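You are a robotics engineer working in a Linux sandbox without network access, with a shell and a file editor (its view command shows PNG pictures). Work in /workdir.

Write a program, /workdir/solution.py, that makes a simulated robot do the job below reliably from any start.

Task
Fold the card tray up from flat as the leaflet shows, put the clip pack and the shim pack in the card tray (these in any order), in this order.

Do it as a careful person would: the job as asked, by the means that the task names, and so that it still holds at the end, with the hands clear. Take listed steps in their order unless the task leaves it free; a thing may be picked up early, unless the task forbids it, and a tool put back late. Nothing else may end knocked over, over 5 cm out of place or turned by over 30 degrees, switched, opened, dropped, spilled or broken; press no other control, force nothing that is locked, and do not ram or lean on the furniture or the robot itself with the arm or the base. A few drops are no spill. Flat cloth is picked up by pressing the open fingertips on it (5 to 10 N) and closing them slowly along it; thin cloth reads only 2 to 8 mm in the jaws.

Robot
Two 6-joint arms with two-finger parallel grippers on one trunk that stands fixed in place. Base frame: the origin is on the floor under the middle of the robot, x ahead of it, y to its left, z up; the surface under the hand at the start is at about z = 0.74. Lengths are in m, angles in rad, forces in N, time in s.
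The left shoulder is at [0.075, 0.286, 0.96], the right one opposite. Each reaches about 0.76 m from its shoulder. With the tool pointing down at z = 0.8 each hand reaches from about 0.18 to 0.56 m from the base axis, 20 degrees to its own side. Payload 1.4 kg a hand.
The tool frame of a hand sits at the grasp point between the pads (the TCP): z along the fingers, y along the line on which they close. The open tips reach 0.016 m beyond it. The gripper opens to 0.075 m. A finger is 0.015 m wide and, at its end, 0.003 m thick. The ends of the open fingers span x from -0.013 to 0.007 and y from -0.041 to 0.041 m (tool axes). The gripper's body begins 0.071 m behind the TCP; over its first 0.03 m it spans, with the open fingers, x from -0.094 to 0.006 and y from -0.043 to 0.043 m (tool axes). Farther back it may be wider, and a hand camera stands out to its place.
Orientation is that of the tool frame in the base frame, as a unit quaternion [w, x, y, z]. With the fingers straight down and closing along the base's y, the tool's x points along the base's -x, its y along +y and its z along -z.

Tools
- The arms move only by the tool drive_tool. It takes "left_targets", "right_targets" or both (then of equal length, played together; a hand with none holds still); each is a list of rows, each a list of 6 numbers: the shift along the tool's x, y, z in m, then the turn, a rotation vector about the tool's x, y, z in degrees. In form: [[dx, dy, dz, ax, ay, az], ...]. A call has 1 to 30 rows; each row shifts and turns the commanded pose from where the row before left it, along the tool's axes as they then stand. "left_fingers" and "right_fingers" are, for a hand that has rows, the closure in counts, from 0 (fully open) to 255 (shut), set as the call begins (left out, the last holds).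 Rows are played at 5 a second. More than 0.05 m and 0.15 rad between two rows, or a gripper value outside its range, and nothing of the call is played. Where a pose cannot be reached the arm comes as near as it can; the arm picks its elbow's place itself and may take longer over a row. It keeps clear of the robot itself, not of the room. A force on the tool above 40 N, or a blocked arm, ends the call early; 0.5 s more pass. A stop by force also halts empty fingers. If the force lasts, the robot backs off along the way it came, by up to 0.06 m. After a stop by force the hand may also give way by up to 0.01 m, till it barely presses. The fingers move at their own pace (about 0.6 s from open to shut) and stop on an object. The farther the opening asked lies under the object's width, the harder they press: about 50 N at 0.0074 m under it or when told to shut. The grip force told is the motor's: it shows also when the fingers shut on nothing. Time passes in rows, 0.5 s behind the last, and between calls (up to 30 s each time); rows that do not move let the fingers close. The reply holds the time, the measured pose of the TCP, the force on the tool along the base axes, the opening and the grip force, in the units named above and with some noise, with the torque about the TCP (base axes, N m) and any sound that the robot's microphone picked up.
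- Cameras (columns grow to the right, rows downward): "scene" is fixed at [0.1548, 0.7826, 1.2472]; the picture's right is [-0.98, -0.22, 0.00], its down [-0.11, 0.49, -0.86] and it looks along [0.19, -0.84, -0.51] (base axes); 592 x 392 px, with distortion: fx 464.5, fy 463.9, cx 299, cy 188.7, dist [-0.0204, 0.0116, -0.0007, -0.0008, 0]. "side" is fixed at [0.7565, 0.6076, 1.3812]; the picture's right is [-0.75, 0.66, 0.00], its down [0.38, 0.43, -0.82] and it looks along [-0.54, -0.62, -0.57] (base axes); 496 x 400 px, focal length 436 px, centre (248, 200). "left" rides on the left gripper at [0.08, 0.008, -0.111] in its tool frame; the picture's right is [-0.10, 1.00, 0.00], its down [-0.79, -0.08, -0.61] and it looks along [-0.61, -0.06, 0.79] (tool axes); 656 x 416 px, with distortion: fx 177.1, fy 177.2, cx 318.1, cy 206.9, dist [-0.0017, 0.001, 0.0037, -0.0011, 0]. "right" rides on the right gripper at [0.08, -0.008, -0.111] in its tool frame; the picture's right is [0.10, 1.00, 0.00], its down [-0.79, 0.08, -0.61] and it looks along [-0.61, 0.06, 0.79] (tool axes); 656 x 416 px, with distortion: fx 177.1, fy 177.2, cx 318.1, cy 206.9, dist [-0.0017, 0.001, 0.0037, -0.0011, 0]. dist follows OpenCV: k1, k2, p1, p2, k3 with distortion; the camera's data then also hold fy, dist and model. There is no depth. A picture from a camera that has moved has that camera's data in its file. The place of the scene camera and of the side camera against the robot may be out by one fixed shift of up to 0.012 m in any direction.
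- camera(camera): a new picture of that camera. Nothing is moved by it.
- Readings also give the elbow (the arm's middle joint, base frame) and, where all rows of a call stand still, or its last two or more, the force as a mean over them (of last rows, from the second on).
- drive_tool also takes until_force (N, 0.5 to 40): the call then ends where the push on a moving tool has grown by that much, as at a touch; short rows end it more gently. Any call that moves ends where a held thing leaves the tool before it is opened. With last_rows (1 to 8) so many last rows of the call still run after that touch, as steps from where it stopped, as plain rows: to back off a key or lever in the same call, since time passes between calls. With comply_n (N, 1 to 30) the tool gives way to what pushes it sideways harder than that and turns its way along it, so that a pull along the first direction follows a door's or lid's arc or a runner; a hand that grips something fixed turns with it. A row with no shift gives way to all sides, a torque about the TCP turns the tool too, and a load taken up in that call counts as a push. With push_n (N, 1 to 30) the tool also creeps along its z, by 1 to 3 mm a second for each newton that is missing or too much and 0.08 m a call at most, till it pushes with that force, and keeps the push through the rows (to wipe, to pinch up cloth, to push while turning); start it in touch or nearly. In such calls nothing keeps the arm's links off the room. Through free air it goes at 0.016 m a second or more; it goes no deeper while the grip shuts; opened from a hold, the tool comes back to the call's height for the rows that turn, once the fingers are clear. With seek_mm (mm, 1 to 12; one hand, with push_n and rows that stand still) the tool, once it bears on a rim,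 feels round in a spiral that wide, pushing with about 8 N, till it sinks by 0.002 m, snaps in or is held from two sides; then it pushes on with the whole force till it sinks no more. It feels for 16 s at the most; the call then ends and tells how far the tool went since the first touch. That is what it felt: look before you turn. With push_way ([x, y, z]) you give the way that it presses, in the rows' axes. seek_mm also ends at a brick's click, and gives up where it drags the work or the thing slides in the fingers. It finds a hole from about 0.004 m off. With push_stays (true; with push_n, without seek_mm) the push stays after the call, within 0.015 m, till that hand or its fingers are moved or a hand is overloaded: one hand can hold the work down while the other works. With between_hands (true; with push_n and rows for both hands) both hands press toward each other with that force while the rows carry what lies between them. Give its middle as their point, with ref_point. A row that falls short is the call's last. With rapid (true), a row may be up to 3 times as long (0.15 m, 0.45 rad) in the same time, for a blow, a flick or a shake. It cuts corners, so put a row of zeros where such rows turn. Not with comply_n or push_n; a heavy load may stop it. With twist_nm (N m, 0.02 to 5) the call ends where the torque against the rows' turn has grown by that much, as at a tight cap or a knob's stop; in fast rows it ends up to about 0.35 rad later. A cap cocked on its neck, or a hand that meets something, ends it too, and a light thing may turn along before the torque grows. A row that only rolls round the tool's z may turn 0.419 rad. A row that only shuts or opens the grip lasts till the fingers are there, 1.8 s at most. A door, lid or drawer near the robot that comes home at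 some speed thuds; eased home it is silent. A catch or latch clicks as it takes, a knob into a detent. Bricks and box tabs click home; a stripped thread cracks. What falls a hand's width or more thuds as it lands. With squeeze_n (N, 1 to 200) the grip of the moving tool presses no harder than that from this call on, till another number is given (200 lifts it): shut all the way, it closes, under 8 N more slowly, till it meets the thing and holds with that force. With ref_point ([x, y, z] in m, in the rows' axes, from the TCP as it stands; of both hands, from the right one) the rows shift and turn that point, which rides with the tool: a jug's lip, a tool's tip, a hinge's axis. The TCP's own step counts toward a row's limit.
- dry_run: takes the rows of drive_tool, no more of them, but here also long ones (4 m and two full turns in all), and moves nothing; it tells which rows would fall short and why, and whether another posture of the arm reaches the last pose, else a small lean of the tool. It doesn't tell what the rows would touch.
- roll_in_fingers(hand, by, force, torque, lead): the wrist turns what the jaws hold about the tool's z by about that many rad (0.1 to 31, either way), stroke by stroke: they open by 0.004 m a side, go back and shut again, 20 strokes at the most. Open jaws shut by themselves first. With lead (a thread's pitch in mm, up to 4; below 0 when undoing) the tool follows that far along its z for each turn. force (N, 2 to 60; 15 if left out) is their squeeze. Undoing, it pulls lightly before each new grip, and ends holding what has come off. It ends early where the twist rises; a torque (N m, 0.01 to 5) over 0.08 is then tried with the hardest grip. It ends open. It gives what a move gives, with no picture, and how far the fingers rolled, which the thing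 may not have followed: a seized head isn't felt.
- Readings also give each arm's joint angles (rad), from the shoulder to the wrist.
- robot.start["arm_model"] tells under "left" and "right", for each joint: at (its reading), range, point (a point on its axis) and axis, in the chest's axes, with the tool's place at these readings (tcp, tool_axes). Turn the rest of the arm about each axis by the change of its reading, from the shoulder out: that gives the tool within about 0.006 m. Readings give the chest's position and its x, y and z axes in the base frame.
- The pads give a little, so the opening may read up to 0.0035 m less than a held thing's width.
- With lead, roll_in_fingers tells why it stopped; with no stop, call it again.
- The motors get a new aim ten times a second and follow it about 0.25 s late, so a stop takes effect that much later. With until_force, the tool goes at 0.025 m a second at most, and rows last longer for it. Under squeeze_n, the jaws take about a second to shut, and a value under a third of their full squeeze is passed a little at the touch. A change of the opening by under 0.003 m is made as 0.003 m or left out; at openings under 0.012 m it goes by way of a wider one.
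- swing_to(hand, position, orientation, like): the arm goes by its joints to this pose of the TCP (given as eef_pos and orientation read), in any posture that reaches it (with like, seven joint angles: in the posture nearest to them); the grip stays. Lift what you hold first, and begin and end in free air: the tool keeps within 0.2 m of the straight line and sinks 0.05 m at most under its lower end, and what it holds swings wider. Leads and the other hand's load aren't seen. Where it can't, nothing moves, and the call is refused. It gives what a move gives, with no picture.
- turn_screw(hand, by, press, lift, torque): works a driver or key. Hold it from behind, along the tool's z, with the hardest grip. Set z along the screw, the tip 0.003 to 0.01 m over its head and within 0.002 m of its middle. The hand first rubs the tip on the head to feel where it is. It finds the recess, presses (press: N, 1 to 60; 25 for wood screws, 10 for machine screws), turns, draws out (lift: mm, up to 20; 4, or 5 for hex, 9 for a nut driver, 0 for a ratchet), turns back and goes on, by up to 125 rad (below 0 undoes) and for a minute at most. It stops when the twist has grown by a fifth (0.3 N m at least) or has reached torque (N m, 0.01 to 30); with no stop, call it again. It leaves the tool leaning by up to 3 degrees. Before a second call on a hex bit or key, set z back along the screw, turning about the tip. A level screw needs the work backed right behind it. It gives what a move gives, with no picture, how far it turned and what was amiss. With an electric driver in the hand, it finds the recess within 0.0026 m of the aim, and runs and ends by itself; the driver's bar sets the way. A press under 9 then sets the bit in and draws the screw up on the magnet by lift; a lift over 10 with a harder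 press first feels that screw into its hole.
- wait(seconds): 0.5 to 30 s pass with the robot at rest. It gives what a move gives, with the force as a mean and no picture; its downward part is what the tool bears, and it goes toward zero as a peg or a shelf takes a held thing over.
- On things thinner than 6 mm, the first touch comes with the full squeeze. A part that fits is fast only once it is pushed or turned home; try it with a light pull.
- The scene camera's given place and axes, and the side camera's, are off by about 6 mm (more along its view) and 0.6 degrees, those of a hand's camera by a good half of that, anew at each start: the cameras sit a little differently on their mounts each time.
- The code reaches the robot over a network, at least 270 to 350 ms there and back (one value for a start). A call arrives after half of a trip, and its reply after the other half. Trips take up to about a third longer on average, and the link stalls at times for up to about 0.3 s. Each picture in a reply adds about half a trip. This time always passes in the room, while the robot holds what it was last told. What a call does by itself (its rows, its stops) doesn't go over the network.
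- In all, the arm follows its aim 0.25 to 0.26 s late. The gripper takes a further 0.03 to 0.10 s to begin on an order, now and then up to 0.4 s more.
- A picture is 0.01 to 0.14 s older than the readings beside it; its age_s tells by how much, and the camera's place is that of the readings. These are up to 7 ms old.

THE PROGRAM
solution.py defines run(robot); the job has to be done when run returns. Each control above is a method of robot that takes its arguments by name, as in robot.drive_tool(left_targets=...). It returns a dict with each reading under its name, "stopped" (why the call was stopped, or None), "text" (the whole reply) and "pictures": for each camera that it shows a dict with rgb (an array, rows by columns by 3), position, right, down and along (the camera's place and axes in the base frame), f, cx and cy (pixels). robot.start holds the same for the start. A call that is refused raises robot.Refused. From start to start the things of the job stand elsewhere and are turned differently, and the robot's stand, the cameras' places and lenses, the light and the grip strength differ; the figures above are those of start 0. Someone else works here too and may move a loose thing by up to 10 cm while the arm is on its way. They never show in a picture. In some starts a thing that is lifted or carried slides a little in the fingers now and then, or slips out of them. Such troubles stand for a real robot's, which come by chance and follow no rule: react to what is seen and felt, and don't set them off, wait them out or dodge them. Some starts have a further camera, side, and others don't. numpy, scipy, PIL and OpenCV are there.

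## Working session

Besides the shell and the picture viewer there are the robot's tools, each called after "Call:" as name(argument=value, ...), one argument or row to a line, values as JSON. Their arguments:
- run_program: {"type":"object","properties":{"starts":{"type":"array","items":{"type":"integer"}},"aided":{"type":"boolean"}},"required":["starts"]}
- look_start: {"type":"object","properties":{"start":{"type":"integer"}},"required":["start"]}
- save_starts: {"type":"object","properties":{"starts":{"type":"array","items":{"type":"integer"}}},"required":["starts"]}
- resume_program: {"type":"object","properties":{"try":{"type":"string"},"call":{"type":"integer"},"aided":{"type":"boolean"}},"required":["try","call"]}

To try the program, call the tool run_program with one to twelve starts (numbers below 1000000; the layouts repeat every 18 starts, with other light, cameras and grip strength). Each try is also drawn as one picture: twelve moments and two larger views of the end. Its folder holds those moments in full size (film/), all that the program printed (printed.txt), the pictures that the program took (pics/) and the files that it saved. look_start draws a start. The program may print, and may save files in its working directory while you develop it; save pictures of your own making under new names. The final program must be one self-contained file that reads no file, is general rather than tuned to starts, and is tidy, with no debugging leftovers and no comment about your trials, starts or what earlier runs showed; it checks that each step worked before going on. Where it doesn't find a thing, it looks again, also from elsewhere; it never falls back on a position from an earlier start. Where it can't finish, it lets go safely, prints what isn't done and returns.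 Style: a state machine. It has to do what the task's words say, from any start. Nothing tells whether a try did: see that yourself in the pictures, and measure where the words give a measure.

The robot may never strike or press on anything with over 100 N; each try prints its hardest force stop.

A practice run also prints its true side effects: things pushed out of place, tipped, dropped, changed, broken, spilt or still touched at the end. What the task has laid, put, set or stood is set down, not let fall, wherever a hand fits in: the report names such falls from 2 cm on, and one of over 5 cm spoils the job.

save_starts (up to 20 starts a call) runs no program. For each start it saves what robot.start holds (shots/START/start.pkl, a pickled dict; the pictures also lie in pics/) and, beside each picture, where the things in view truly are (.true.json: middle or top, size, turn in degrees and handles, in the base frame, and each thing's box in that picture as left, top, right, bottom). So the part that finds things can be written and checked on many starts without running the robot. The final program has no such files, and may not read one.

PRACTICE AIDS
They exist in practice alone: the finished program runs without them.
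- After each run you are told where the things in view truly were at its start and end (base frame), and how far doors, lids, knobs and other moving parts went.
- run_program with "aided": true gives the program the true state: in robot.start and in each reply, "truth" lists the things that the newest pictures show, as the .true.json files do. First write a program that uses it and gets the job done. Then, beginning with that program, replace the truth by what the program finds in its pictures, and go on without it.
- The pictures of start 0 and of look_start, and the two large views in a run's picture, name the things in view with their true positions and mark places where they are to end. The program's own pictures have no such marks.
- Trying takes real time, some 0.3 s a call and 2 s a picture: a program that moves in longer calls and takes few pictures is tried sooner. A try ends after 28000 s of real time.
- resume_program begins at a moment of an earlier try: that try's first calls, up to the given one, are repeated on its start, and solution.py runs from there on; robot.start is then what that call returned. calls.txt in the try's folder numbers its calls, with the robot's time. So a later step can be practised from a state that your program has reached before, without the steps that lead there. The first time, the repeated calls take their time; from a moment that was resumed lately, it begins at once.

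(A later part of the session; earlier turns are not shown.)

Call:
run_program(
  starts=[1053,1054,1055,1056,1057,1058,1060,1061,1067,1077],
)

```text
start 1053: the program ran to its end; ended at 1196 s after 541 calls; force stops 0; side effects: none; picture: runs/095_start1053/film.png
truly, at the start (base frame, m): card tray middle [0.434, -0.064, 0.741], turned 97.0 degrees; clip pack middle [0.506, 0.283, 0.753], turned -169.0 degrees; card tray inside top [0.43, -0.065, 0.743], turned 97.0 degrees; shim pack middle [0.532, -0.528, 0.751], turned -110.0 degrees; card tray right back ear middle [0.32, 0.057, 0.741], turned to 0.0 degrees (shut 90.0, open 0.0); card tray left back ear middle [0.355, -0.211, 0.741], turned to 0.0 degrees (shut 90.0, open 0.0); card tray right wall top middle [0.411, 0.109, 0.741], turned to 0.0 degrees (shut 90.0, open 0.0); card tray right outer wall middle [0.416, 0.074, 0.741], turned to 0.0 degrees (shut 90.0, open 0.0); card tray right inner wall middle [0.407, 0.143, 0.741], turned to 0.0 degrees (shut 90.0, open 0.0); card tray left wall top middle [0.456, -0.238, 0.741], turned to 0.0 degrees (shut 90.0, open 0.0); card tray left outer wall middle [0.452, -0.203, 0.741], turned to 0.0 degrees (shut 90.0, open 0.0); card tray left inner wall middle [0.46, -0.272, 0.741], turned to 0.0 degrees (shut 90.0, open 0.0); card tray back wall middle [0.336, -0.077, 0.741], turned to 0.0 degrees (shut 90.0, open 0.0); card tray right front ear middle [0.512, 0.082, 0.741], turned to 0.0 degrees (shut 90.0, open 0.0); card tray left front ear middle [0.547, -0.186, 0.741], turned to 0.0 degrees (shut 90.0, open 0.0); card tray front wall middle [0.531, -0.052, 0.741], turned to 0.0 degrees (shut 90.0, open 0.0)
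truly, at the end (base frame, m): card tray middle [0.396, -0.011, 0.741], turned 89.0 degrees; clip pack middle [0.383, 0.035, 0.756], turned 88.0 degrees; card tray inside top [0.392, -0.011, 0.743], turned 89.0 degrees; shim pack middle [0.381, -0.056, 0.754], turned -91.0 degrees; card tray left wall top middle [0.394, -0.117, 0.805], turned to 80.5 degrees (shut 90.0, open 0.0); card tray left back ear middle [0.358, -0.116, 0.771], turned to 89.6 degrees (shut 90.0, open 0.0); card tray left outer wall middle [0.394, -0.12, 0.773], turned to 89.6 degrees (shut 90.0, open 0.0); card tray left inner wall middle [0.394, -0.113, 0.774], turned to 98.8 degrees (shut 90.0, open 0.0); card tray left front ear middle [0.431, -0.117, 0.772], turned to 89.6 degrees (shut 90.0, open 0.0); card tray right wall top middle [0.399, 0.094, 0.805], turned to 80.7 degrees (shut 90.0, open 0.0); card tray right back ear middle [0.363, 0.095, 0.771], turned to 89.6 degrees (shut 90.0, open 0.0); card tray right outer wall middle [0.399, 0.097, 0.773], turned to 89.6 degrees (shut 90.0, open 0.0); card tray right inner wall middle [0.399, 0.09, 0.774], turned to 98.5 degrees (shut 90.0, open 0.0); card tray right front ear middle [0.436, 0.093, 0.772], turned to 89.6 degrees (shut 90.0, open 0.0); card tray back wall middle [0.33, -0.01, 0.773], turned to 90.8 degrees (shut 90.0, open 0.0); card tray front wall middle [0.463, -0.013, 0.773], turned to 89.4 degrees (shut 90.0, open 0.0)
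truly, parts that move: card tray right back ear turns from 90 (shut) to 0 (open) degrees: 0 at the start, -12.2 to 145.7 on the way, 89.6 at the end; card tray left back ear turns from 90 (shut) to 0 (open) degrees: 0 at the start, -12.2 to 145.9 on the way, 89.6 at the end; card tray right wall top turns from 90 (shut) to 0 (open) degrees: 0 at the start, 0 to 99 on the way, 80.7 at the end; card tray right outer wall turns from 90 (shut) to 0 (open) degrees: 0 at the start, -0.1 to 94.4 on the way, 89.6 at the end; card tray right inner wall turns from 90 (shut) to 0 (open) degrees: 0 at the start, -0.2 to 110.5 on the way, 98.5 at the end; card tray left wall top turns from 90 (shut) to 0 (open) degrees: 0 at the start, 0 to 99.4 on the way, 80.5 at the end; card tray left outer wall turns from 90 (shut) to 0 (open) degrees: 0 at the start, -0.1 to 90.4 on the way, 89.6 at the end; card tray left inner wall turns from 90 (shut) to 0 (open) degrees: 0 at the start, -0.2 to 108.7 on the way, 98.8 at the end
The tray is folded and both packs are in it.

start 1054: the program ran to its end; ended at 1248 s after 585 calls; force stops 0; side effects: none; picture: runs/095_start1054/film.png
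truly, at the start (base frame, m): card tray middle [0.454, -0.05, 0.741], turned -108.0 degrees; clip pack middle [0.385, 0.352, 0.753], turned -138.0 degrees; card tray inside top [0.458, -0.052, 0.743], turned -108.0 degrees; shim pack middle [0.346, -0.343, 0.751], turned -30.0 degrees; card tray right inner wall middle [0.389, -0.249, 0.741], turned to 0.0 degrees (shut 90.0, open 0.0); card tray right wall top middle [0.4, -0.217, 0.741], turned to 0.0 degrees (shut 90.0, open 0.0); card tray right outer wall middle [0.411, -0.183, 0.741], turned to 0.0 degrees (shut 90.0, open 0.0); card tray right front ear middle [0.32, -0.148, 0.741], turned to 0.0 degrees (shut 90.0, open 0.0); card tray right back ear middle [0.504, -0.209, 0.741], turned to 0.0 degrees (shut 90.0, open 0.0); card tray front wall middle [0.361, -0.02, 0.741], turned to 0.0 degrees (shut 90.0, open 0.0); card tray back wall middle [0.547, -0.081, 0.741], turned to 0.0 degrees (shut 90.0, open 0.0); card tray left outer wall middle [0.498, 0.083, 0.741], turned to 0.0 degrees (shut 90.0, open 0.0); card tray left front ear middle [0.404, 0.108, 0.741], turned to 0.0 degrees (shut 90.0, open 0.0); card tray left back ear middle [0.588, 0.048, 0.741], turned to 0.0 degrees (shut 90.0, open 0.0); card tray left wall top middle [0.508, 0.116, 0.741], turned to 0.0 degrees (shut 90.0, open 0.0); card tray left inner wall middle [0.519, 0.149, 0.741], turned to 0.0 degrees (shut 90.0, open 0.0)
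truly, at the end (base frame, m): card tray middle [0.391, -0.016, 0.741], turned -93.0 degrees; clip pack middle [0.384, 0.028, 0.756], turned -93.0 degrees; card tray inside top [0.395, -0.017, 0.743], turned -93.0 degrees; shim pack middle [0.377, -0.06, 0.754], turned -94.0 degrees; card tray right wall top middle [0.385, -0.121, 0.805], turned to 80.7 degrees (shut 90.0, open 0.0); card tray right outer wall middle [0.385, -0.125, 0.773], turned to 89.6 degrees (shut 90.0, open 0.0); card tray right inner wall middle [0.385, -0.118, 0.774], turned to 98.5 degrees (shut 90.0, open 0.0); card tray left wall top middle [0.398, 0.089, 0.805], turned to 80.9 degrees (shut 90.0, open 0.0); card tray right back ear middle [0.422, -0.124, 0.772], turned to 89.6 degrees (shut 90.0, open 0.0); card tray left front ear middle [0.362, 0.091, 0.771], turned to 89.6 degrees (shut 90.0, open 0.0); card tray left outer wall middle [0.398, 0.092, 0.773], turned to 89.6 degrees (shut 90.0, open 0.0); card tray left inner wall middle [0.398, 0.085, 0.774], turned to 98.4 degrees (shut 90.0, open 0.0); card tray left back ear middle [0.435, 0.086, 0.772], turned to 89.6 degrees (shut 90.0, open 0.0); card tray front wall middle [0.325, -0.013, 0.773], turned to 90.7 degrees (shut 90.0, open 0.0); card tray back wall middle [0.458, -0.02, 0.773], turned to 89.4 degrees (shut 90.0, open 0.0)
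truly, parts that move: card tray right inner wall turns from 90 (shut) to 0 (open) degrees: 0 at the start, -0.1 to 112.3 on the way, 98.5 at the end; card tray right wall top turns from 90 (shut) to 0 (open) degrees: 0 at the start, 0 to 99.7 on the way, 80.7 at the end; card tray right outer wall turns from 90 (shut) to 0 (open) degrees: 0 at the start, -0.1 to 90.4 on the way, 89.6 at the end; card tray right front ear turns from 90 (shut) to 0 (open) degrees: 0 at the start, -14.3 to 146.3 on the way, 89.6 at the end; card tray right back ear turns from 90 (shut) to 0 (open) degrees: 0 at the start, -16.3 to 145.1 on the way, 89.6 at the end; card tray front wall turns from 90 (shut) to 0 (open) degrees: 0 at the start, 0 to 141.7 on the way, 90.7 at the end; card tray back wall turns from 90 (shut) to 0 (open) degrees: 0 at the start, 0 to 142.3 on the way, 89.4 at the end; card tray left outer wall turns from 90 (shut) to 0 (open) degrees: 0 at the start, -0.1 to 94.5 on the way, 89.6 at the end
Trouble in the step "stow": the shim pack is not where it was
The tray is folded and both packs are in it.

start 1055: the program ran to its end; ended at 1247 s after 571 calls; force stops 0; side effects: none; picture: runs/095_start1055/film.png
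truly, at the start (base frame, m): card tray middle [0.415, 0.143, 0.741], turned -83.0 degrees; clip pack middle [0.377, 0.558, 0.753], turned -97.0 degrees; card tray inside top [0.419, 0.143, 0.743], turned -83.0 degrees; shim pack middle [0.405, -0.214, 0.751], turned 140.0 degrees; card tray left inner wall middle [0.388, 0.35, 0.741], turned to 0.0 degrees (shut 90.0, open 0.0); card tray left wall top middle [0.393, 0.316, 0.741], turned to 0.0 degrees (shut 90.0, open 0.0); card tray right front ear middle [0.336, -0.003, 0.741], turned to 0.0 degrees (shut 90.0, open 0.0); card tray left outer wall middle [0.397, 0.282, 0.741], turned to 0.0 degrees (shut 90.0, open 0.0); card tray left front ear middle [0.302, 0.264, 0.741], turned to 0.0 degrees (shut 90.0, open 0.0); card tray left back ear middle [0.494, 0.289, 0.741], turned to 0.0 degrees (shut 90.0, open 0.0); card tray right wall top middle [0.437, -0.031, 0.741], turned to 0.0 degrees (shut 90.0, open 0.0); card tray right outer wall middle [0.433, 0.004, 0.741], turned to 0.0 degrees (shut 90.0, open 0.0); card tray right inner wall middle [0.441, -0.065, 0.741], turned to 0.0 degrees (shut 90.0, open 0.0); card tray front wall middle [0.317, 0.13, 0.741], turned to 0.0 degrees (shut 90.0, open 0.0); card tray back wall middle [0.512, 0.155, 0.741], turned to 0.0 degrees (shut 90.0, open 0.0); card tray right back ear middle [0.528, 0.021, 0.741], turned to 0.0 degrees (shut 90.0, open 0.0)
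truly, at the end (base frame, m): card tray middle [0.402, 0.057, 0.741], turned -90.0 degrees; clip pack middle [0.391, 0.1, 0.756], turned -90.0 degrees; card tray inside top [0.406, 0.057, 0.743], turned -90.0 degrees; shim pack middle [0.39, 0.012, 0.754], turned 91.0 degrees; card tray left wall top middle [0.402, 0.162, 0.805], turned to 81.2 degrees (shut 90.0, open 0.0); card tray left front ear middle [0.365, 0.161, 0.771], turned to 89.6 degrees (shut 90.0, open 0.0); card tray left outer wall middle [0.401, 0.165, 0.773], turned to 89.6 degrees (shut 90.0, open 0.0); card tray left inner wall middle [0.402, 0.158, 0.774], turned to 98.0 degrees (shut 90.0, open 0.0); card tray left back ear middle [0.438, 0.162, 0.772], turned to 89.6 degrees (shut 90.0, open 0.0); card tray right wall top middle [0.403, -0.049, 0.805], turned to 81.4 degrees (shut 90.0, open 0.0); card tray front wall middle [0.336, 0.056, 0.773], turned to 90.8 degrees (shut 90.0, open 0.0); card tray right front ear middle [0.367, -0.049, 0.771], turned to 89.6 degrees (shut 90.0, open 0.0); card tray right outer wall middle [0.403, -0.052, 0.773], turned to 89.6 degrees (shut 90.0, open 0.0); card tray right inner wall middle [0.403, -0.045, 0.774], turned to 97.9 degrees (shut 90.0, open 0.0); card tray right back ear middle [0.44, -0.048, 0.772], turned to 89.6 degrees (shut 90.0, open 0.0); card tray back wall middle [0.469, 0.057, 0.773], turned to 89.9 degrees (shut 90.0, open 0.0)
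truly, parts that move: card tray left inner wall turns from 90 (shut) to 0 (open) degrees: 0 at the start, -0.1 to 110.6 on the way, 98 at the end; card tray left wall top turns from 90 (shut) to 0 (open) degrees: 0 at the start, 0 to 98.9 on the way, 81.2 at the end; card tray right front ear turns from 90 (shut) to 0 (open) degrees: 0 at the start, -14.5 to 145.7 on the way, 89.6 at the end; card tray left outer wall turns from 90 (shut) to 0 (open) degrees: 0 at the start, -0.1 to 94.9 on the way, 89.6 at the end; card tray left front ear turns from 90 (shut) to 0 (open) degrees: 0 at the start, -14.5 to 142.9 on the way, 89.6 at the end; card tray left back ear turns from 90 (shut) to 0 (open) degrees: 0 at the start, -12.6 to 140.9 on the way, 89.6 at the end; card tray right wall top turns from 90 (shut) to 0 (open) degrees: 0 at the start, 0 to 99.6 on the way, 81.4 at the end; card tray right outer wall turns from 90 (shut) to 0 (open) degrees: 0 at the start, -0.1 to 90.4 on the way, 89.6 at the end
The tray is folded and both packs are in it.

start 1056: the program ran to its end; ended at 1224 s after 543 calls; force stops 0; side effects: none; picture: runs/095_start1056/film.png
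truly, at the start (base frame, m): card tray middle [0.527, -0.094, 0.741], turned -77.0 degrees; clip pack middle [0.539, 0.294, 0.753], turned 172.0 degrees; card tray inside top [0.531, -0.093, 0.743], turned -77.0 degrees; shim pack middle [0.591, -0.376, 0.751], turned -54.0 degrees; card tray left front ear middle [0.402, 0.015, 0.741], turned to 0.0 degrees (shut 90.0, open 0.0); card tray left inner wall middle [0.479, 0.11, 0.741], turned to 0.0 degrees (shut 90.0, open 0.0); card tray left wall top middle [0.487, 0.076, 0.741], turned to 0.0 degrees (shut 90.0, open 0.0); card tray left outer wall middle [0.495, 0.042, 0.741], turned to -0.0 degrees (shut 90.0, open 0.0); card tray front wall middle [0.432, -0.116, 0.741], turned to 0.0 degrees (shut 90.0, open 0.0); card tray left back ear middle [0.59, 0.06, 0.742], turned to 0.0 degrees (shut 90.0, open 0.0); card tray right front ear middle [0.464, -0.247, 0.741], turned to 0.0 degrees (shut 90.0, open 0.0); card tray back wall middle [0.623, -0.071, 0.742], turned to 0.0 degrees (shut 90.0, open 0.0); card tray right inner wall middle [0.575, -0.297, 0.742], turned to 0.0 degrees (shut 90.0, open 0.0)
truly, at the end (base frame, m): card tray middle [0.422, -0.024, 0.741], turned -89.0 degrees; clip pack middle [0.41, 0.017, 0.756], turned 90.0 degrees; card tray inside top [0.426, -0.024, 0.743], turned -89.0 degrees; shim pack middle [0.408, -0.067, 0.754], turned -89.0 degrees; card tray right wall top middle [0.424, -0.129, 0.805], turned to 80.1 degrees (shut 90.0, open 0.0); card tray right front ear middle [0.388, -0.13, 0.771], turned to 89.6 degrees (shut 90.0, open 0.0); card tray right outer wall middle [0.424, -0.133, 0.773], turned to 89.6 degrees (shut 90.0, open 0.0); card tray right inner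 wall middle [0.424, -0.126, 0.775], turned to 99.1 degrees (shut 90.0, open 0.0); card tray right back ear middle [0.461, -0.129, 0.772], turned to 89.6 degrees (shut 90.0, open 0.0); card tray left wall top middle [0.42, 0.081, 0.805], turned to 81.5 degrees (shut 90.0, open 0.0); card tray left front ear middle [0.384, 0.08, 0.771], turned to 89.6 degrees (shut 90.0, open 0.0); card tray left outer wall middle [0.42, 0.084, 0.773], turned to 89.6 degrees (shut 90.0, open 0.0); card tray left inner wall middle [0.42, 0.077, 0.774], turned to 97.8 degrees (shut 90.0, open 0.0); card tray front wall middle [0.356, -0.025, 0.773], turned to 90.7 degrees (shut 90.0, open 0.0); card tray back wall middle [0.489, -0.023, 0.773], turned to 89.6 degrees (shut 90.0, open 0.0)
truly, parts that move: card tray left front ear turns from 90 (shut) to 0 (open) degrees: 0 at the start, -16 to 145.3 on the way, 89.6 at the end; card tray left inner wall turns from 90 (shut) to 0 (open) degrees: 0 at the start, 0 to 109.6 on the way, 97.8 at the end; card tray left wall top turns from 90 (shut) to 0 (open) degrees: 0 at the start, 0 to 99.1 on the way, 81.5 at the end; card tray left outer wall turns from 90 (shut) to 0 (open) degrees: -0 at the start, -0.1 to 94.1 on the way, 89.6 at the end; card tray front wall turns from 90 (shut) to 0 (open) degrees: 0 at the start, 0 to 142.2 on the way, 90.7 at the end; card tray left back ear turns from 90 (shut) to 0 (open) degrees: 0 at the start, -16.6 to 138 on the way, 89.6 at the end; card tray right front ear turns from 90 (shut) to 0 (open) degrees: 0 at the start, -16 to 156.2 on the way, 89.6 at the end; card tray back wall turns from 90 (shut) to 0 (open) degrees: 0 at the start, 0 to 142.5 on the way, 89.6 at the end
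The tray is folded and both packs are in it.

start 1057: the program ran to its end; ended at 1372 s after 627 calls; force stops 1, the hardest at 40 N; side effects: none; picture: runs/095_start1057/film.png
truly, at the start (base frame, m): card tray middle [0.505, 0.031, 0.741], turned -110.0 degrees; clip pack middle [0.562, 0.328, 0.753], turned -21.0 degrees; card tray inside top [0.508, 0.029, 0.743], turned -110.0 degrees; shim pack middle [0.597, -0.29, 0.751], turned -6.0 degrees; card tray right inner wall middle [0.432, -0.166, 0.741], turned to 0.0 degrees (shut 90.0, open 0.0); card tray right wall top middle [0.444, -0.133, 0.741], turned to 0.0 degrees (shut 90.0, open 0.0); card tray left front ear middle [0.461, 0.191, 0.741], turned to 0.0 degrees (shut 90.0, open 0.0); card tray right outer wall middle [0.456, -0.101, 0.741], turned to 0.0 degrees (shut 90.0, open 0.0)
truly, at the end (base frame, m): card tray middle [0.415, 0.018, 0.741], turned -93.0 degrees; clip pack middle [0.408, 0.061, 0.756], turned -94.0 degrees; card tray inside top [0.419, 0.018, 0.743], turned -93.0 degrees; shim pack middle [0.397, -0.023, 0.754], turned -94.0 degrees; card tray left wall top middle [0.421, 0.123, 0.805], turned to 81.1 degrees (shut 90.0, open 0.0); card tray left front ear middle [0.385, 0.126, 0.771], turned to 89.6 degrees (shut 90.0, open 0.0); card tray left outer wall middle [0.421, 0.127, 0.773], turned to 89.6 degrees (shut 90.0, open 0.0); card tray left inner wall middle [0.421, 0.12, 0.774], turned to 98.2 degrees (shut 90.0, open 0.0); card tray right wall top middle [0.409, -0.087, 0.805], turned to 81.1 degrees (shut 90.0, open 0.0); card tray right outer wall middle [0.409, -0.09, 0.773], turned to 89.6 degrees (shut 90.0, open 0.0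); card tray left back ear middle [0.457, 0.121, 0.771], turned to 89.6 degrees (shut 90.0, open 0.0); card tray right inner wall middle [0.409, -0.083, 0.774], turned to 98.2 degrees (shut 90.0, open 0.0); card tray right back ear middle [0.445, -0.089, 0.771], turned to 89.6 degrees (shut 90.0, open 0.0); card tray front wall middle [0.349, 0.022, 0.773], turned to 90.7 degrees (shut 90.0, open 0.0); card tray back wall middle [0.481, 0.015, 0.773], turned to 90.5 degrees (shut 90.0, open 0.0)
truly, parts that move: card tray right inner wall turns from 90 (shut) to 0 (open) degrees: 0 at the start, -0.2 to 107 on the way, 98.2 at the end; card tray right wall top turns from 90 (shut) to 0 (open) degrees: 0 at the start, -0.1 to 99.5 on the way, 81.1 at the end; card tray left front ear turns from 90 (shut) to 0 (open) degrees: 0 at the start, -15 to 143.6 on the way, 89.6 at the end; card tray right outer wall turns from 90 (shut) to 0 (open) degrees: 0 at the start, -0.1 to 90.4 on the way, 89.6 at the end; card tray right front ear turns from 90 (shut) to 0 (open) degrees: 0 at the start, -15 to 146 on the way, 89.6 at the end; card tray front wall turns from 90 (shut) to 0 (open) degrees: 0 at the start, 0 to 142.1 on the way, 90.7 at the end; card tray right back ear turns from 90 (shut) to 0 (open) degrees: 0 at the start, -5.3 to 143.7 on the way, 89.6 at the end; card tray left outer wall turns from 90 (shut) to 0 (open) degrees: 0 at the start, -0.1 to 94.9 on the way, 89.6 at the end
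Trouble in the step "raise wall": stopped in row 4 (right hand): the force on the tool passed its limit at 40 N (the readings are from after the stop); the commanded pose is now the measured one
The tray is folded and both packs are in it.

start 1058: the program ran to its end; ended at 1267 s after 553 calls; force stops 0; side effects: none; picture: runs/095_start1058/film.png
truly, at the start (base frame, m): card tray middle [0.499, -0.015, 0.741], turned -68.0 degrees; clip pack middle [0.506, 0.34, 0.753], turned -123.0 degrees; card tray inside top [0.502, -0.014, 0.743], turned -68.0 degrees; shim pack middle [0.623, -0.396, 0.751], turned 97.0 degrees; card tray left inner wall middle [0.421, 0.179, 0.741], turned to 0.0 degrees (shut 90.0, open 0.0); card tray right front ear middle [0.459, -0.177, 0.741], turned to 0.0 degrees (shut 90.0, open 0.0); card tray left wall top middle [0.434, 0.147, 0.741], turned to 0.0 degrees (shut 90.0, open 0.0)
truly, at the end (base frame, m): card tray middle [0.416, -0.017, 0.741], turned -91.0 degrees; clip pack middle [0.406, 0.027, 0.756], turned -91.0 degrees; card tray inside top [0.42, -0.017, 0.743], turned -91.0 degrees; shim pack middle [0.402, -0.059, 0.754], turned 91.0 degrees; card tray right wall top middle [0.415, -0.123, 0.805], turned to 81.0 degrees (shut 90.0, open 0.0); card tray right front ear middle [0.379, -0.122, 0.771], turned to 89.6 degrees (shut 90.0, open 0.0); card tray right outer wall middle [0.415, -0.126, 0.773], turned to 89.6 degrees (shut 90.0, open 0.0); card tray right inner wall middle [0.415, -0.119, 0.774], turned to 98.2 degrees (shut 90.0, open 0.0); card tray left wall top middle [0.418, 0.088, 0.805], turned to 80.7 degrees (shut 90.0, open 0.0); card tray right back ear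 middle [0.451, -0.123, 0.772], turned to 89.6 degrees (shut 90.0, open 0.0); card tray left front ear middle [0.381, 0.088, 0.771], turned to 89.6 degrees (shut 90.0, open 0.0); card tray left outer wall middle [0.418, 0.091, 0.773], turned to 89.6 degrees (shut 90.0, open 0.0); card tray left inner wall middle [0.418, 0.084, 0.774], turned to 98.5 degrees (shut 90.0, open 0.0); card tray left back ear middle [0.454, 0.087, 0.772], turned to 89.6 degrees (shut 90.0, open 0.0); card tray front wall middle [0.35, -0.017, 0.773], turned to 90.7 degrees (shut 90.0, open 0.0); card tray back wall middle [0.483, -0.018, 0.773], turned to 90.0 degrees (shut 90.0, open 0.0)
truly, parts that move: card tray left inner wall turns from 90 (shut) to 0 (open) degrees: 0 at the start, -0.2 to 106.5 on the way, 98.5 at the end; card tray right front ear turns from 90 (shut) to 0 (open) degrees: 0 at the start, -12.3 to 146 on the way, 89.6 at the end; card tray left wall top turns from 90 (shut) to 0 (open) degrees: 0 at the start, 0 to 99.1 on the way, 80.7 at the end; card tray left front ear turns from 90 (shut) to 0 (open) degrees: 0 at the start, -12.3 to 156.7 on the way, 89.6 at the end; card tray left outer wall turns from 90 (shut) to 0 (open) degrees: 0 at the start, -0.1 to 94.2 on the way, 89.6 at the end; card tray front wall turns from 90 (shut) to 0 (open) degrees: 0 at the start, 0 to 140.8 on the way, 90.7 at the end; card tray left back ear turns from 90 (shut) to 0 (open) degrees: 0 at the start, -15.4 to 144.6 on the way, 89.6 at the end; card tray right outer wall turns from 90 (shut) to 0 (open) degrees: 0 at the start, -0.1 to 90.4 on the way, 89.6 at the end
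The tray is folded and both packs are in it.

start 1060: the program ran to its end; ended at 1294 s after 589 calls; force stops 0; side effects: none; picture: runs/095_start1060/film.png
truly, at the start (base frame, m): card tray middle [0.491, -0.005, 0.741], turned -88.0 degrees; clip pack middle [0.378, 0.345, 0.753], turned -70.0 degrees; card tray inside top [0.495, -0.005, 0.743], turned -88.0 degrees; shim pack middle [0.518, -0.352, 0.751], turned 29.0 degrees; card tray left front ear middle [0.391, 0.127, 0.741], turned to 0.0 degrees (shut 90.0, open 0.0); card tray front wall middle [0.393, -0.007, 0.741], turned to 0.0 degrees (shut 90.0, open 0.0); card tray left outer wall middle [0.487, 0.135, 0.741], turned to 0.0 degrees (shut 90.0, open 0.0); card tray left wall top middle [0.486, 0.17, 0.741], turned to 0.0 degrees (shut 90.0, open 0.0); card tray left inner wall middle [0.485, 0.204, 0.741], turned to 0.0 degrees (shut 90.0, open 0.0); card tray right front ear middle [0.398, -0.142, 0.741], turned to 0.0 degrees (shut 90.0, open 0.0); card tray left back ear middle [0.584, 0.133, 0.741], turned to 0.0 degrees (shut 90.0, open 0.0); card tray back wall middle [0.589, -0.002, 0.741], turned to 0.0 degrees (shut 90.0, open 0.0); card tray right outer wall middle [0.495, -0.145, 0.741], turned to 0.0 degrees (shut 90.0, open 0.0); card tray right wall top middle [0.496, -0.18, 0.741], turned to 0.0 degrees (shut 90.0, open 0.0); card tray right inner wall middle [0.497, -0.214, 0.741], turned to 0.0 degrees (shut 90.0, open 0.0); card tray right back ear middle [0.591, -0.137, 0.741], turned to 0.0 degrees (shut 90.0, open 0.0)
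truly, at the end (base frame, m): card tray middle [0.419, -0.003, 0.741], turned -88.0 degrees; clip pack middle [0.412, 0.036, 0.756], turned -88.0 degrees; card tray inside top [0.423, -0.003, 0.743], turned -88.0 degrees; shim pack middle [0.406, -0.046, 0.754], turned 95.0 degrees; card tray right wall top middle [0.423, -0.108, 0.805], turned to 81.4 degrees (shut 90.0, open 0.0); card tray right outer wall middle [0.423, -0.111, 0.773], turned to 89.6 degrees (shut 90.0, open 0.0); card tray left wall top middle [0.415, 0.102, 0.805], turned to 80.7 degrees (shut 90.0, open 0.0); card tray right inner wall middle [0.423, -0.104, 0.774], turned to 97.9 degrees (shut 90.0, open 0.0); card tray left front ear middle [0.379, 0.101, 0.771], turned to 89.6 degrees (shut 90.0, open 0.0); card tray left outer wall middle [0.415, 0.106, 0.773], turned to 89.6 degrees (shut 90.0, open 0.0); card tray right back ear middle [0.459, -0.106, 0.771], turned to 89.6 degrees (shut 90.0, open 0.0); card tray left inner wall middle [0.415, 0.099, 0.774], turned to 98.5 degrees (shut 90.0, open 0.0); card tray left back ear middle [0.451, 0.104, 0.771], turned to 89.6 degrees (shut 90.0, open 0.0); card tray front wall middle [0.353, -0.005, 0.773], turned to 90.7 degrees (shut 90.0, open 0.0); card tray back wall middle [0.485, 0.0, 0.773], turned to 90.4 degrees (shut 90.0, open 0.0)
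truly, parts that move: card tray left front ear turns from 90 (shut) to 0 (open) degrees: 0 at the start, -15.8 to 146.7 on the way, 89.6 at the end; card tray front wall turns from 90 (shut) to 0 (open) degrees: 0 at the start, 0 to 142.2 on the way, 90.7 at the end; card tray left outer wall turns from 90 (shut) to 0 (open) degrees: 0 at the start, -0.1 to 94.6 on the way, 89.6 at the end; card tray left wall top turns from 90 (shut) to 0 (open) degrees: 0 at the start, -0.1 to 99 on the way, 80.7 at the end; card tray left inner wall turns from 90 (shut) to 0 (open) degrees: 0 at the start, -0.1 to 107.5 on the way, 98.5 at the end; card tray right front ear turns from 90 (shut) to 0 (open) degrees: 0 at the start, -15.8 to 149.1 on the way, 89.6 at the end; card tray left back ear turns from 90 (shut) to 0 (open) degrees: 0 at the start, -15.9 to 141.9 on the way, 89.6 at the end; card tray back wall turns from 90 (shut) to 0 (open) degrees: 0 at the start, 0 to 142.2 on the way, 90.4 at the end
The tray is folded and both packs are in it.

start 1061: the program ran to its end; ended at 1336 s after 609 calls; force stops 0; side effects: none; picture: runs/095_start1061/film.png
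truly, at the start (base frame, m): card tray middle [0.455, 0.109, 0.741], turned 45.0 degrees; clip pack middle [0.396, 0.403, 0.753], turned 80.0 degrees; card tray inside top [0.452, 0.112, 0.743], turned 45.0 degrees; shim pack middle [0.593, -0.209, 0.751], turned 134.0 degrees; card tray back wall middle [0.385, 0.178, 0.741], turned to 0.0 degrees (shut 90.0, open 0.0); card tray right back ear middle [0.481, 0.273, 0.741], turned to 0.0 degrees (shut 90.0, open 0.0); card tray left back ear middle [0.291, 0.081, 0.741], turned to 0.0 degrees (shut 90.0, open 0.0); card tray right outer wall middle [0.553, 0.209, 0.741], turned to 0.0 degrees (shut 90.0, open 0.0); card tray right wall top middle [0.578, 0.234, 0.741], turned to 0.0 degrees (shut 90.0, open 0.0); card tray right inner wall middle [0.602, 0.258, 0.741], turned to 0.0 degrees (shut 90.0, open 0.0); card tray left outer wall middle [0.357, 0.009, 0.741], turned to 0.0 degrees (shut 90.0, open 0.0); card tray left wall top middle [0.332, -0.015, 0.741], turned to 0.0 degrees (shut 90.0, open 0.0); card tray front wall middle [0.525, 0.04, 0.741], turned to 0.0 degrees (shut 90.0, open 0.0); card tray right front ear middle [0.619, 0.137, 0.741], turned to 0.0 degrees (shut 90.0, open 0.0); card tray left inner wall middle [0.308, -0.04, 0.741], turned to 0.0 degrees (shut 90.0, open 0.0); card tray left front ear middle [0.429, -0.055, 0.741], turned to 0.0 degrees (shut 90.0, open 0.0)
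truly, at the end (base frame, m): card tray middle [0.4, 0.071, 0.741], turned 94.0 degrees; clip pack middle [0.383, 0.113, 0.756], turned 94.0 degrees; card tray inside top [0.396, 0.071, 0.743], turned 94.0 degrees; shim pack middle [0.389, 0.027, 0.754], turned 97.0 degrees; card tray right wall top middle [0.392, 0.176, 0.805], turned to 80.6 degrees (shut 90.0, open 0.0); card tray right back ear middle [0.356, 0.173, 0.771], turned to 89.6 degrees (shut 90.0, open 0.0); card tray right outer wall middle [0.391, 0.18, 0.773], turned to 89.6 degrees (shut 90.0, open 0.0); card tray right inner wall middle [0.392, 0.172, 0.774], turned to 98.7 degrees (shut 90.0, open 0.0); card tray right front ear middle [0.429, 0.179, 0.772], turned to 89.6 degrees (shut 90.0, open 0.0); card tray back wall middle [0.334, 0.066, 0.773], turned to 90.8 degrees (shut 90.0, open 0.0); card tray left wall top middle [0.408, -0.034, 0.805], turned to 80.5 degrees (shut 90.0, open 0.0); card tray left back ear middle [0.372, -0.036, 0.771], turned to 89.6 degrees (shut 90.0, open 0.0); card tray front wall middle [0.467, 0.076, 0.773], turned to 89.2 degrees (shut 90.0, open 0.0); card tray left outer wall middle [0.408, -0.037, 0.773], turned to 89.6 degrees (shut 90.0, open 0.0); card tray left inner wall middle [0.408, -0.03, 0.774], turned to 98.7 degrees (shut 90.0, open 0.0); card tray left front ear middle [0.445, -0.031, 0.772], turned to 89.6 degrees (shut 90.0, open 0.0)
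truly, parts that move: card tray back wall turns from 90 (shut) to 0 (open) degrees: 0 at the start, 0 to 142 on the way, 90.8 at the end; card tray right back ear turns from 90 (shut) to 0 (open) degrees: 0 at the start, -14.8 to 146.4 on the way, 89.6 at the end; card tray left back ear turns from 90 (shut) to 0 (open) degrees: 0 at the start, -14.8 to 145.3 on the way, 89.6 at the end; card tray right outer wall turns from 90 (shut) to 0 (open) degrees: 0 at the start, -2.5 to 94.5 on the way, 89.6 at the end; card tray right wall top turns from 90 (shut) to 0 (open) degrees: 0 at the start, 0 to 99 on the way, 80.6 at the end; card tray right inner wall turns from 90 (shut) to 0 (open) degrees: 0 at the start, -0.2 to 111.8 on the way, 98.7 at the end; card tray left outer wall turns from 90 (shut) to 0 (open) degrees: 0 at the start, -0.1 to 90.4 on the way, 89.6 at the end; card tray left wall top turns from 90 (shut) to 0 (open) degrees: 0 at the start, 0 to 99.9 on the way, 80.5 at the end
The tray is folded and both packs are in it.

start 1067: the program ran to its end; ended at 1564 s after 715 calls; force stops 0; side effects: none; picture: runs/095_start1067/film.png
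truly, at the start (base frame, m): card tray middle [0.266, 0.202, 0.741], turned -54.0 degrees; clip pack middle [0.105, 0.507, 0.753], turned -159.0 degrees; card tray inside top [0.27, 0.204, 0.743], turned -54.0 degrees; shim pack middle [0.394, -0.097, 0.751], turned -63.0 degrees; card tray right front ear middle [0.267, 0.036, 0.741], turned to 0.0 degrees (shut 90.0, open 0.0); card tray right outer wall middle [0.348, 0.088, 0.741], turned to 0.0 degrees (shut 90.0, open 0.0); card tray right wall top middle [0.369, 0.06, 0.741], turned to 0.0 degrees (shut 90.0, open 0.0); card tray right inner wall middle [0.389, 0.032, 0.741], turned to 0.0 degrees (shut 90.0, open 0.0); card tray front wall middle [0.187, 0.145, 0.741], turned to 0.0 degrees (shut 90.0, open 0.0); card tray right back ear middle [0.424, 0.149, 0.741], turned to 0.0 degrees (shut 90.0, open 0.0); card tray left inner wall middle [0.144, 0.372, 0.741], turned to 0.0 degrees (shut 90.0, open 0.0); card tray back wall middle [0.346, 0.259, 0.741], turned to 0.0 degrees (shut 90.0, open 0.0); card tray left wall top middle [0.164, 0.344, 0.741], turned to 0.0 degrees (shut 90.0, open 0.0); card tray left back ear middle [0.266, 0.368, 0.741], turned to 0.0 degrees (shut 90.0, open 0.0); card tray left front ear middle [0.109, 0.255, 0.741], turned to 0.0 degrees (shut 90.0, open 0.0); card tray left outer wall middle [0.185, 0.316, 0.741], turned to 0.0 degrees (shut 90.0, open 0.0)
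truly, at the end (base frame, m): card tray middle [0.406, 0.061, 0.741], turned -85.0 degrees; clip pack middle [0.393, 0.103, 0.756], turned 95.0 degrees; card tray inside top [0.41, 0.061, 0.743], turned -85.0 degrees; shim pack middle [0.393, 0.016, 0.754], turned -85.0 degrees; card tray left wall top middle [0.397, 0.166, 0.805], turned to 80.8 degrees (shut 90.0, open 0.0); card tray left outer wall middle [0.397, 0.169, 0.773], turned to 89.6 degrees (shut 90.0, open 0.0); card tray left inner wall middle [0.397, 0.162, 0.774], turned to 98.4 degrees (shut 90.0, open 0.0); card tray left back ear middle [0.434, 0.169, 0.772], turned to 89.6 degrees (shut 90.0, open 0.0); leaflet middle [0.468, 0.489, 0.873], turned -39.0 degrees; card tray front wall middle [0.34, 0.056, 0.773], turned to 90.7 degrees (shut 90.0, open 0.0); card tray back wall middle [0.472, 0.067, 0.773], turned to 89.2 degrees (shut 90.0, open 0.0); card tray right wall top middle [0.414, -0.044, 0.805], turned to 80.1 degrees (shut 90.0, open 0.0); card tray right front ear middle [0.378, -0.047, 0.771], turned to 89.6 degrees (shut 90.0, open 0.0); card tray right outer wall middle [0.415, -0.047, 0.773], turned to 89.6 degrees (shut 90.0, open 0.0); card tray right inner wall middle [0.414, -0.04, 0.775], turned to 99.1 degrees (shut 90.0, open 0.0); card tray right back ear middle [0.451, -0.041, 0.772], turned to 89.6 degrees (shut 90.0, open 0.0)
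truly, parts that move: card tray right front ear turns from 90 (shut) to 0 (open) degrees: 0 at the start, -15.1 to 141.5 on the way, 89.6 at the end; card tray right outer wall turns from 90 (shut) to 0 (open) degrees: 0 at the start, -0.7 to 90.4 on the way, 89.6 at the end; card tray right wall top turns from 90 (shut) to 0 (open) degrees: 0 at the start, -0.1 to 99.4 on the way, 80.1 at the end; card tray right inner wall turns from 90 (shut) to 0 (open) degrees: 0 at the start, 0 to 107.2 on the way, 99.1 at the end; card tray front wall turns from 90 (shut) to 0 (open) degrees: 0 at the start, 0 to 142.1 on the way, 90.7 at the end; card tray right back ear turns from 90 (shut) to 0 (open) degrees: 0 at the start, -16.2 to 136 on the way, 89.6 at the end; card tray left inner wall turns from 90 (shut) to 0 (open) degrees: 0 at the start, -0.2 to 112.3 on the way, 98.4 at the end; card tray back wall turns from 90 (shut) to 0 (open) degrees: 0 at the start, 0 to 142.3 on the way, 89.2 at the end
Trouble in the step "fold ears": the right hand cannot reach
The tray is folded and both packs are in it.

start 1077: the program ran to its end; ended at 1194 s after 542 calls; force stops 0; side effects: none; picture: runs/095_start1077/film.png
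truly, at the start (base frame, m): card tray middle [0.412, -0.13, 0.741], turned 75.0 degrees; clip pack middle [0.502, 0.314, 0.753], turned -31.0 degrees; card tray inside top [0.408, -0.129, 0.743], turned 75.0 degrees; shim pack middle [0.545, -0.347, 0.751], turned 153.0 degrees; card tray left inner wall middle [0.358, -0.333, 0.741], turned to 0.0 degrees (shut 90.0, open 0.0); card tray left wall top middle [0.366, -0.299, 0.741], turned to 0.0 degrees (shut 90.0, open 0.0); card tray left outer wall middle [0.375, -0.266, 0.741], turned to 0.0 degrees (shut 90.0, open 0.0); card tray left back ear middle [0.283, -0.236, 0.741], turned to 0.0 degrees (shut 90.0, open 0.0); card tray left front ear middle [0.47, -0.286, 0.741], turned to 0.0 degrees (shut 90.0, open 0.0)
truly, at the end (base frame, m): card tray middle [0.395, -0.023, 0.741], turned 85.0 degrees; clip pack middle [0.39, 0.019, 0.756], turned -95.0 degrees; card tray inside top [0.391, -0.023, 0.743], turned 85.0 degrees; shim pack middle [0.375, -0.066, 0.754], turned 87.0 degrees; card tray left wall top middle [0.385, -0.128, 0.805], turned to 80.4 degrees (shut 90.0, open 0.0); card tray left back ear middle [0.349, -0.125, 0.771], turned to 89.6 degrees (shut 90.0, open 0.0); card tray left outer wall middle [0.385, -0.131, 0.773], turned to 89.6 degrees (shut 90.0, open 0.0); card tray left inner wall middle [0.385, -0.124, 0.775], turned to 98.9 degrees (shut 90.0, open 0.0); card tray right wall top middle [0.405, 0.081, 0.805], turned to 80.9 degrees (shut 90.0, open 0.0); card tray right back ear middle [0.369, 0.085, 0.771], turned to 89.6 degrees (shut 90.0, open 0.0); card tray left front ear middle [0.422, -0.132, 0.772], turned to 89.6 degrees (shut 90.0, open 0.0); card tray right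 outer wall middle [0.405, 0.085, 0.773], turned to 89.6 degrees (shut 90.0, open 0.0); card tray right inner wall middle [0.404, 0.078, 0.774], turned to 98.4 degrees (shut 90.0, open 0.0); card tray back wall middle [0.329, -0.017, 0.773], turned to 90.7 degrees (shut 90.0, open 0.0); card tray front wall middle [0.461, -0.03, 0.773], turned to 89.3 degrees (shut 90.0, open 0.0)
truly, parts that move: card tray left inner wall turns from 90 (shut) to 0 (open) degrees: 0 at the start, -0.2 to 111.2 on the way, 98.9 at the end; card tray left wall top turns from 90 (shut) to 0 (open) degrees: 0 at the start, 0 to 99.7 on the way, 80.4 at the end; card tray left outer wall turns from 90 (shut) to 0 (open) degrees: 0 at the start, -0.1 to 90.4 on the way, 89.6 at the end; card tray left back ear turns from 90 (shut) to 0 (open) degrees: 0 at the start, -13.8 to 151.1 on the way, 89.6 at the end; card tray left front ear turns from 90 (shut) to 0 (open) degrees: 0 at the start, -16.6 to 149 on the way, 89.6 at the end; card tray back wall turns from 90 (shut) to 0 (open) degrees: 0 at the start, 0 to 141.5 on the way, 90.7 at the end; card tray right back ear turns from 90 (shut) to 0 (open) degrees: 0 at the start, -13.8 to 145.6 on the way, 89.6 at the end; card tray right inner wall turns from 90 (shut) to 0 (open) degrees: 0 at the start, -0.1 to 112.7 on the way, 98.4 at the end
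The tray is folded and both packs are in it.
```

```bash
cd /workdir; cmp solution.py runs/095_start1077/solution.py && cmp solution.py runs/092_start1041/solution.py && echo "solution.py = tested file"; grep -nE "^(import|from) |open\(|truth|pickle|print\(" solution.py | cut -c1-150; grep -H Trouble runs/09[25]_*/printed.txt | cut -c1-150; python3 - <<'E'
import cv2,glob,numpy as np,re
num=lambda p:int(p.split('/')[-1].split('_')[0])
def hand(d): return sorted(glob.glob(d+'/pics/*_left.png')+glob.glob(d+'/pics/*_right.png'),key=num)
ims=[]
for d in sorted(glob.glob('runs/095_start*')):
    im=cv2.imread(hand(d)[-1])[0:330,130:530].copy();cv2.putText(im,d[-4:],(3,18),0,.6,(0,255,255),2);ims.append(im)
cv2.imwrite('v/a.png',np.vstack([np.hstack(ims[:5]),np.hstack(ims[5:])]))
ps=hand('runs/095_start1054')[-20:]
ims=[]
for p in ps:
    im=cv2.resize(cv2.imread(p),(394,250),interpolation=cv2.INTER_AREA);cv2.putText(im,p.split('/')[-1],(3,18),0,.55,(0,255,255),2);ims.append(im)
cv2.imwrite('v/b.png',np.vstack([np.hstack(ims[i:i+5]) for i in range(0,20,5)]))
E
grep -n swing runs/095_start1054/calls.txt runs/095_start1057/calls.txt
```

```text
solution.py = tested file
7:import collections
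8:import contextlib
9:import itertools
11:import cv2
12:import numpy as np
13:from scipy.optimize import least_squares, minimize
14:from scipy.spatial.transform import Rotation
795:                        self.learn_print(view)
806:    def learn_print(self, view):
831:    def by_print(self, view, T, wide):
1581:                print('Trouble in the step "%s": %s' % (name.replace('_', ' '), trouble))
1735:        print('The tray is folded and both packs are in it.')
1737:            print('Not sure: both ends stand upright, but not every tab was heard to click.')
1868:        print('Not done: %s.' % '; '.join(open_points or ['the result could not be checked']))
runs/092_start1041/printed.txt:Trouble in the step "raise wall": stopped in row 5 (left hand): the force on the tool passed its limit at 40 N (the rea
runs/095_start1054/printed.txt:Trouble in the step "stow": the shim pack is not where it was
runs/095_start1057/printed.txt:Trouble in the step "raise wall": stopped in row 4 (right hand): the force on the tool passed its limit at 40 N (the re
runs/095_start1067/printed.txt:Trouble in the step "fold ears": the right hand cannot reach
runs/095_start1054/calls.txt:540:540 1153.2 s swing_to
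runs/095_start1054/calls.txt:543:543 1157.6 s swing_to
runs/095_start1057/calls.txt:268:268 602.4 s swing_to
runs/095_start1057/calls.txt:271:271 607.6 s swing_to
```

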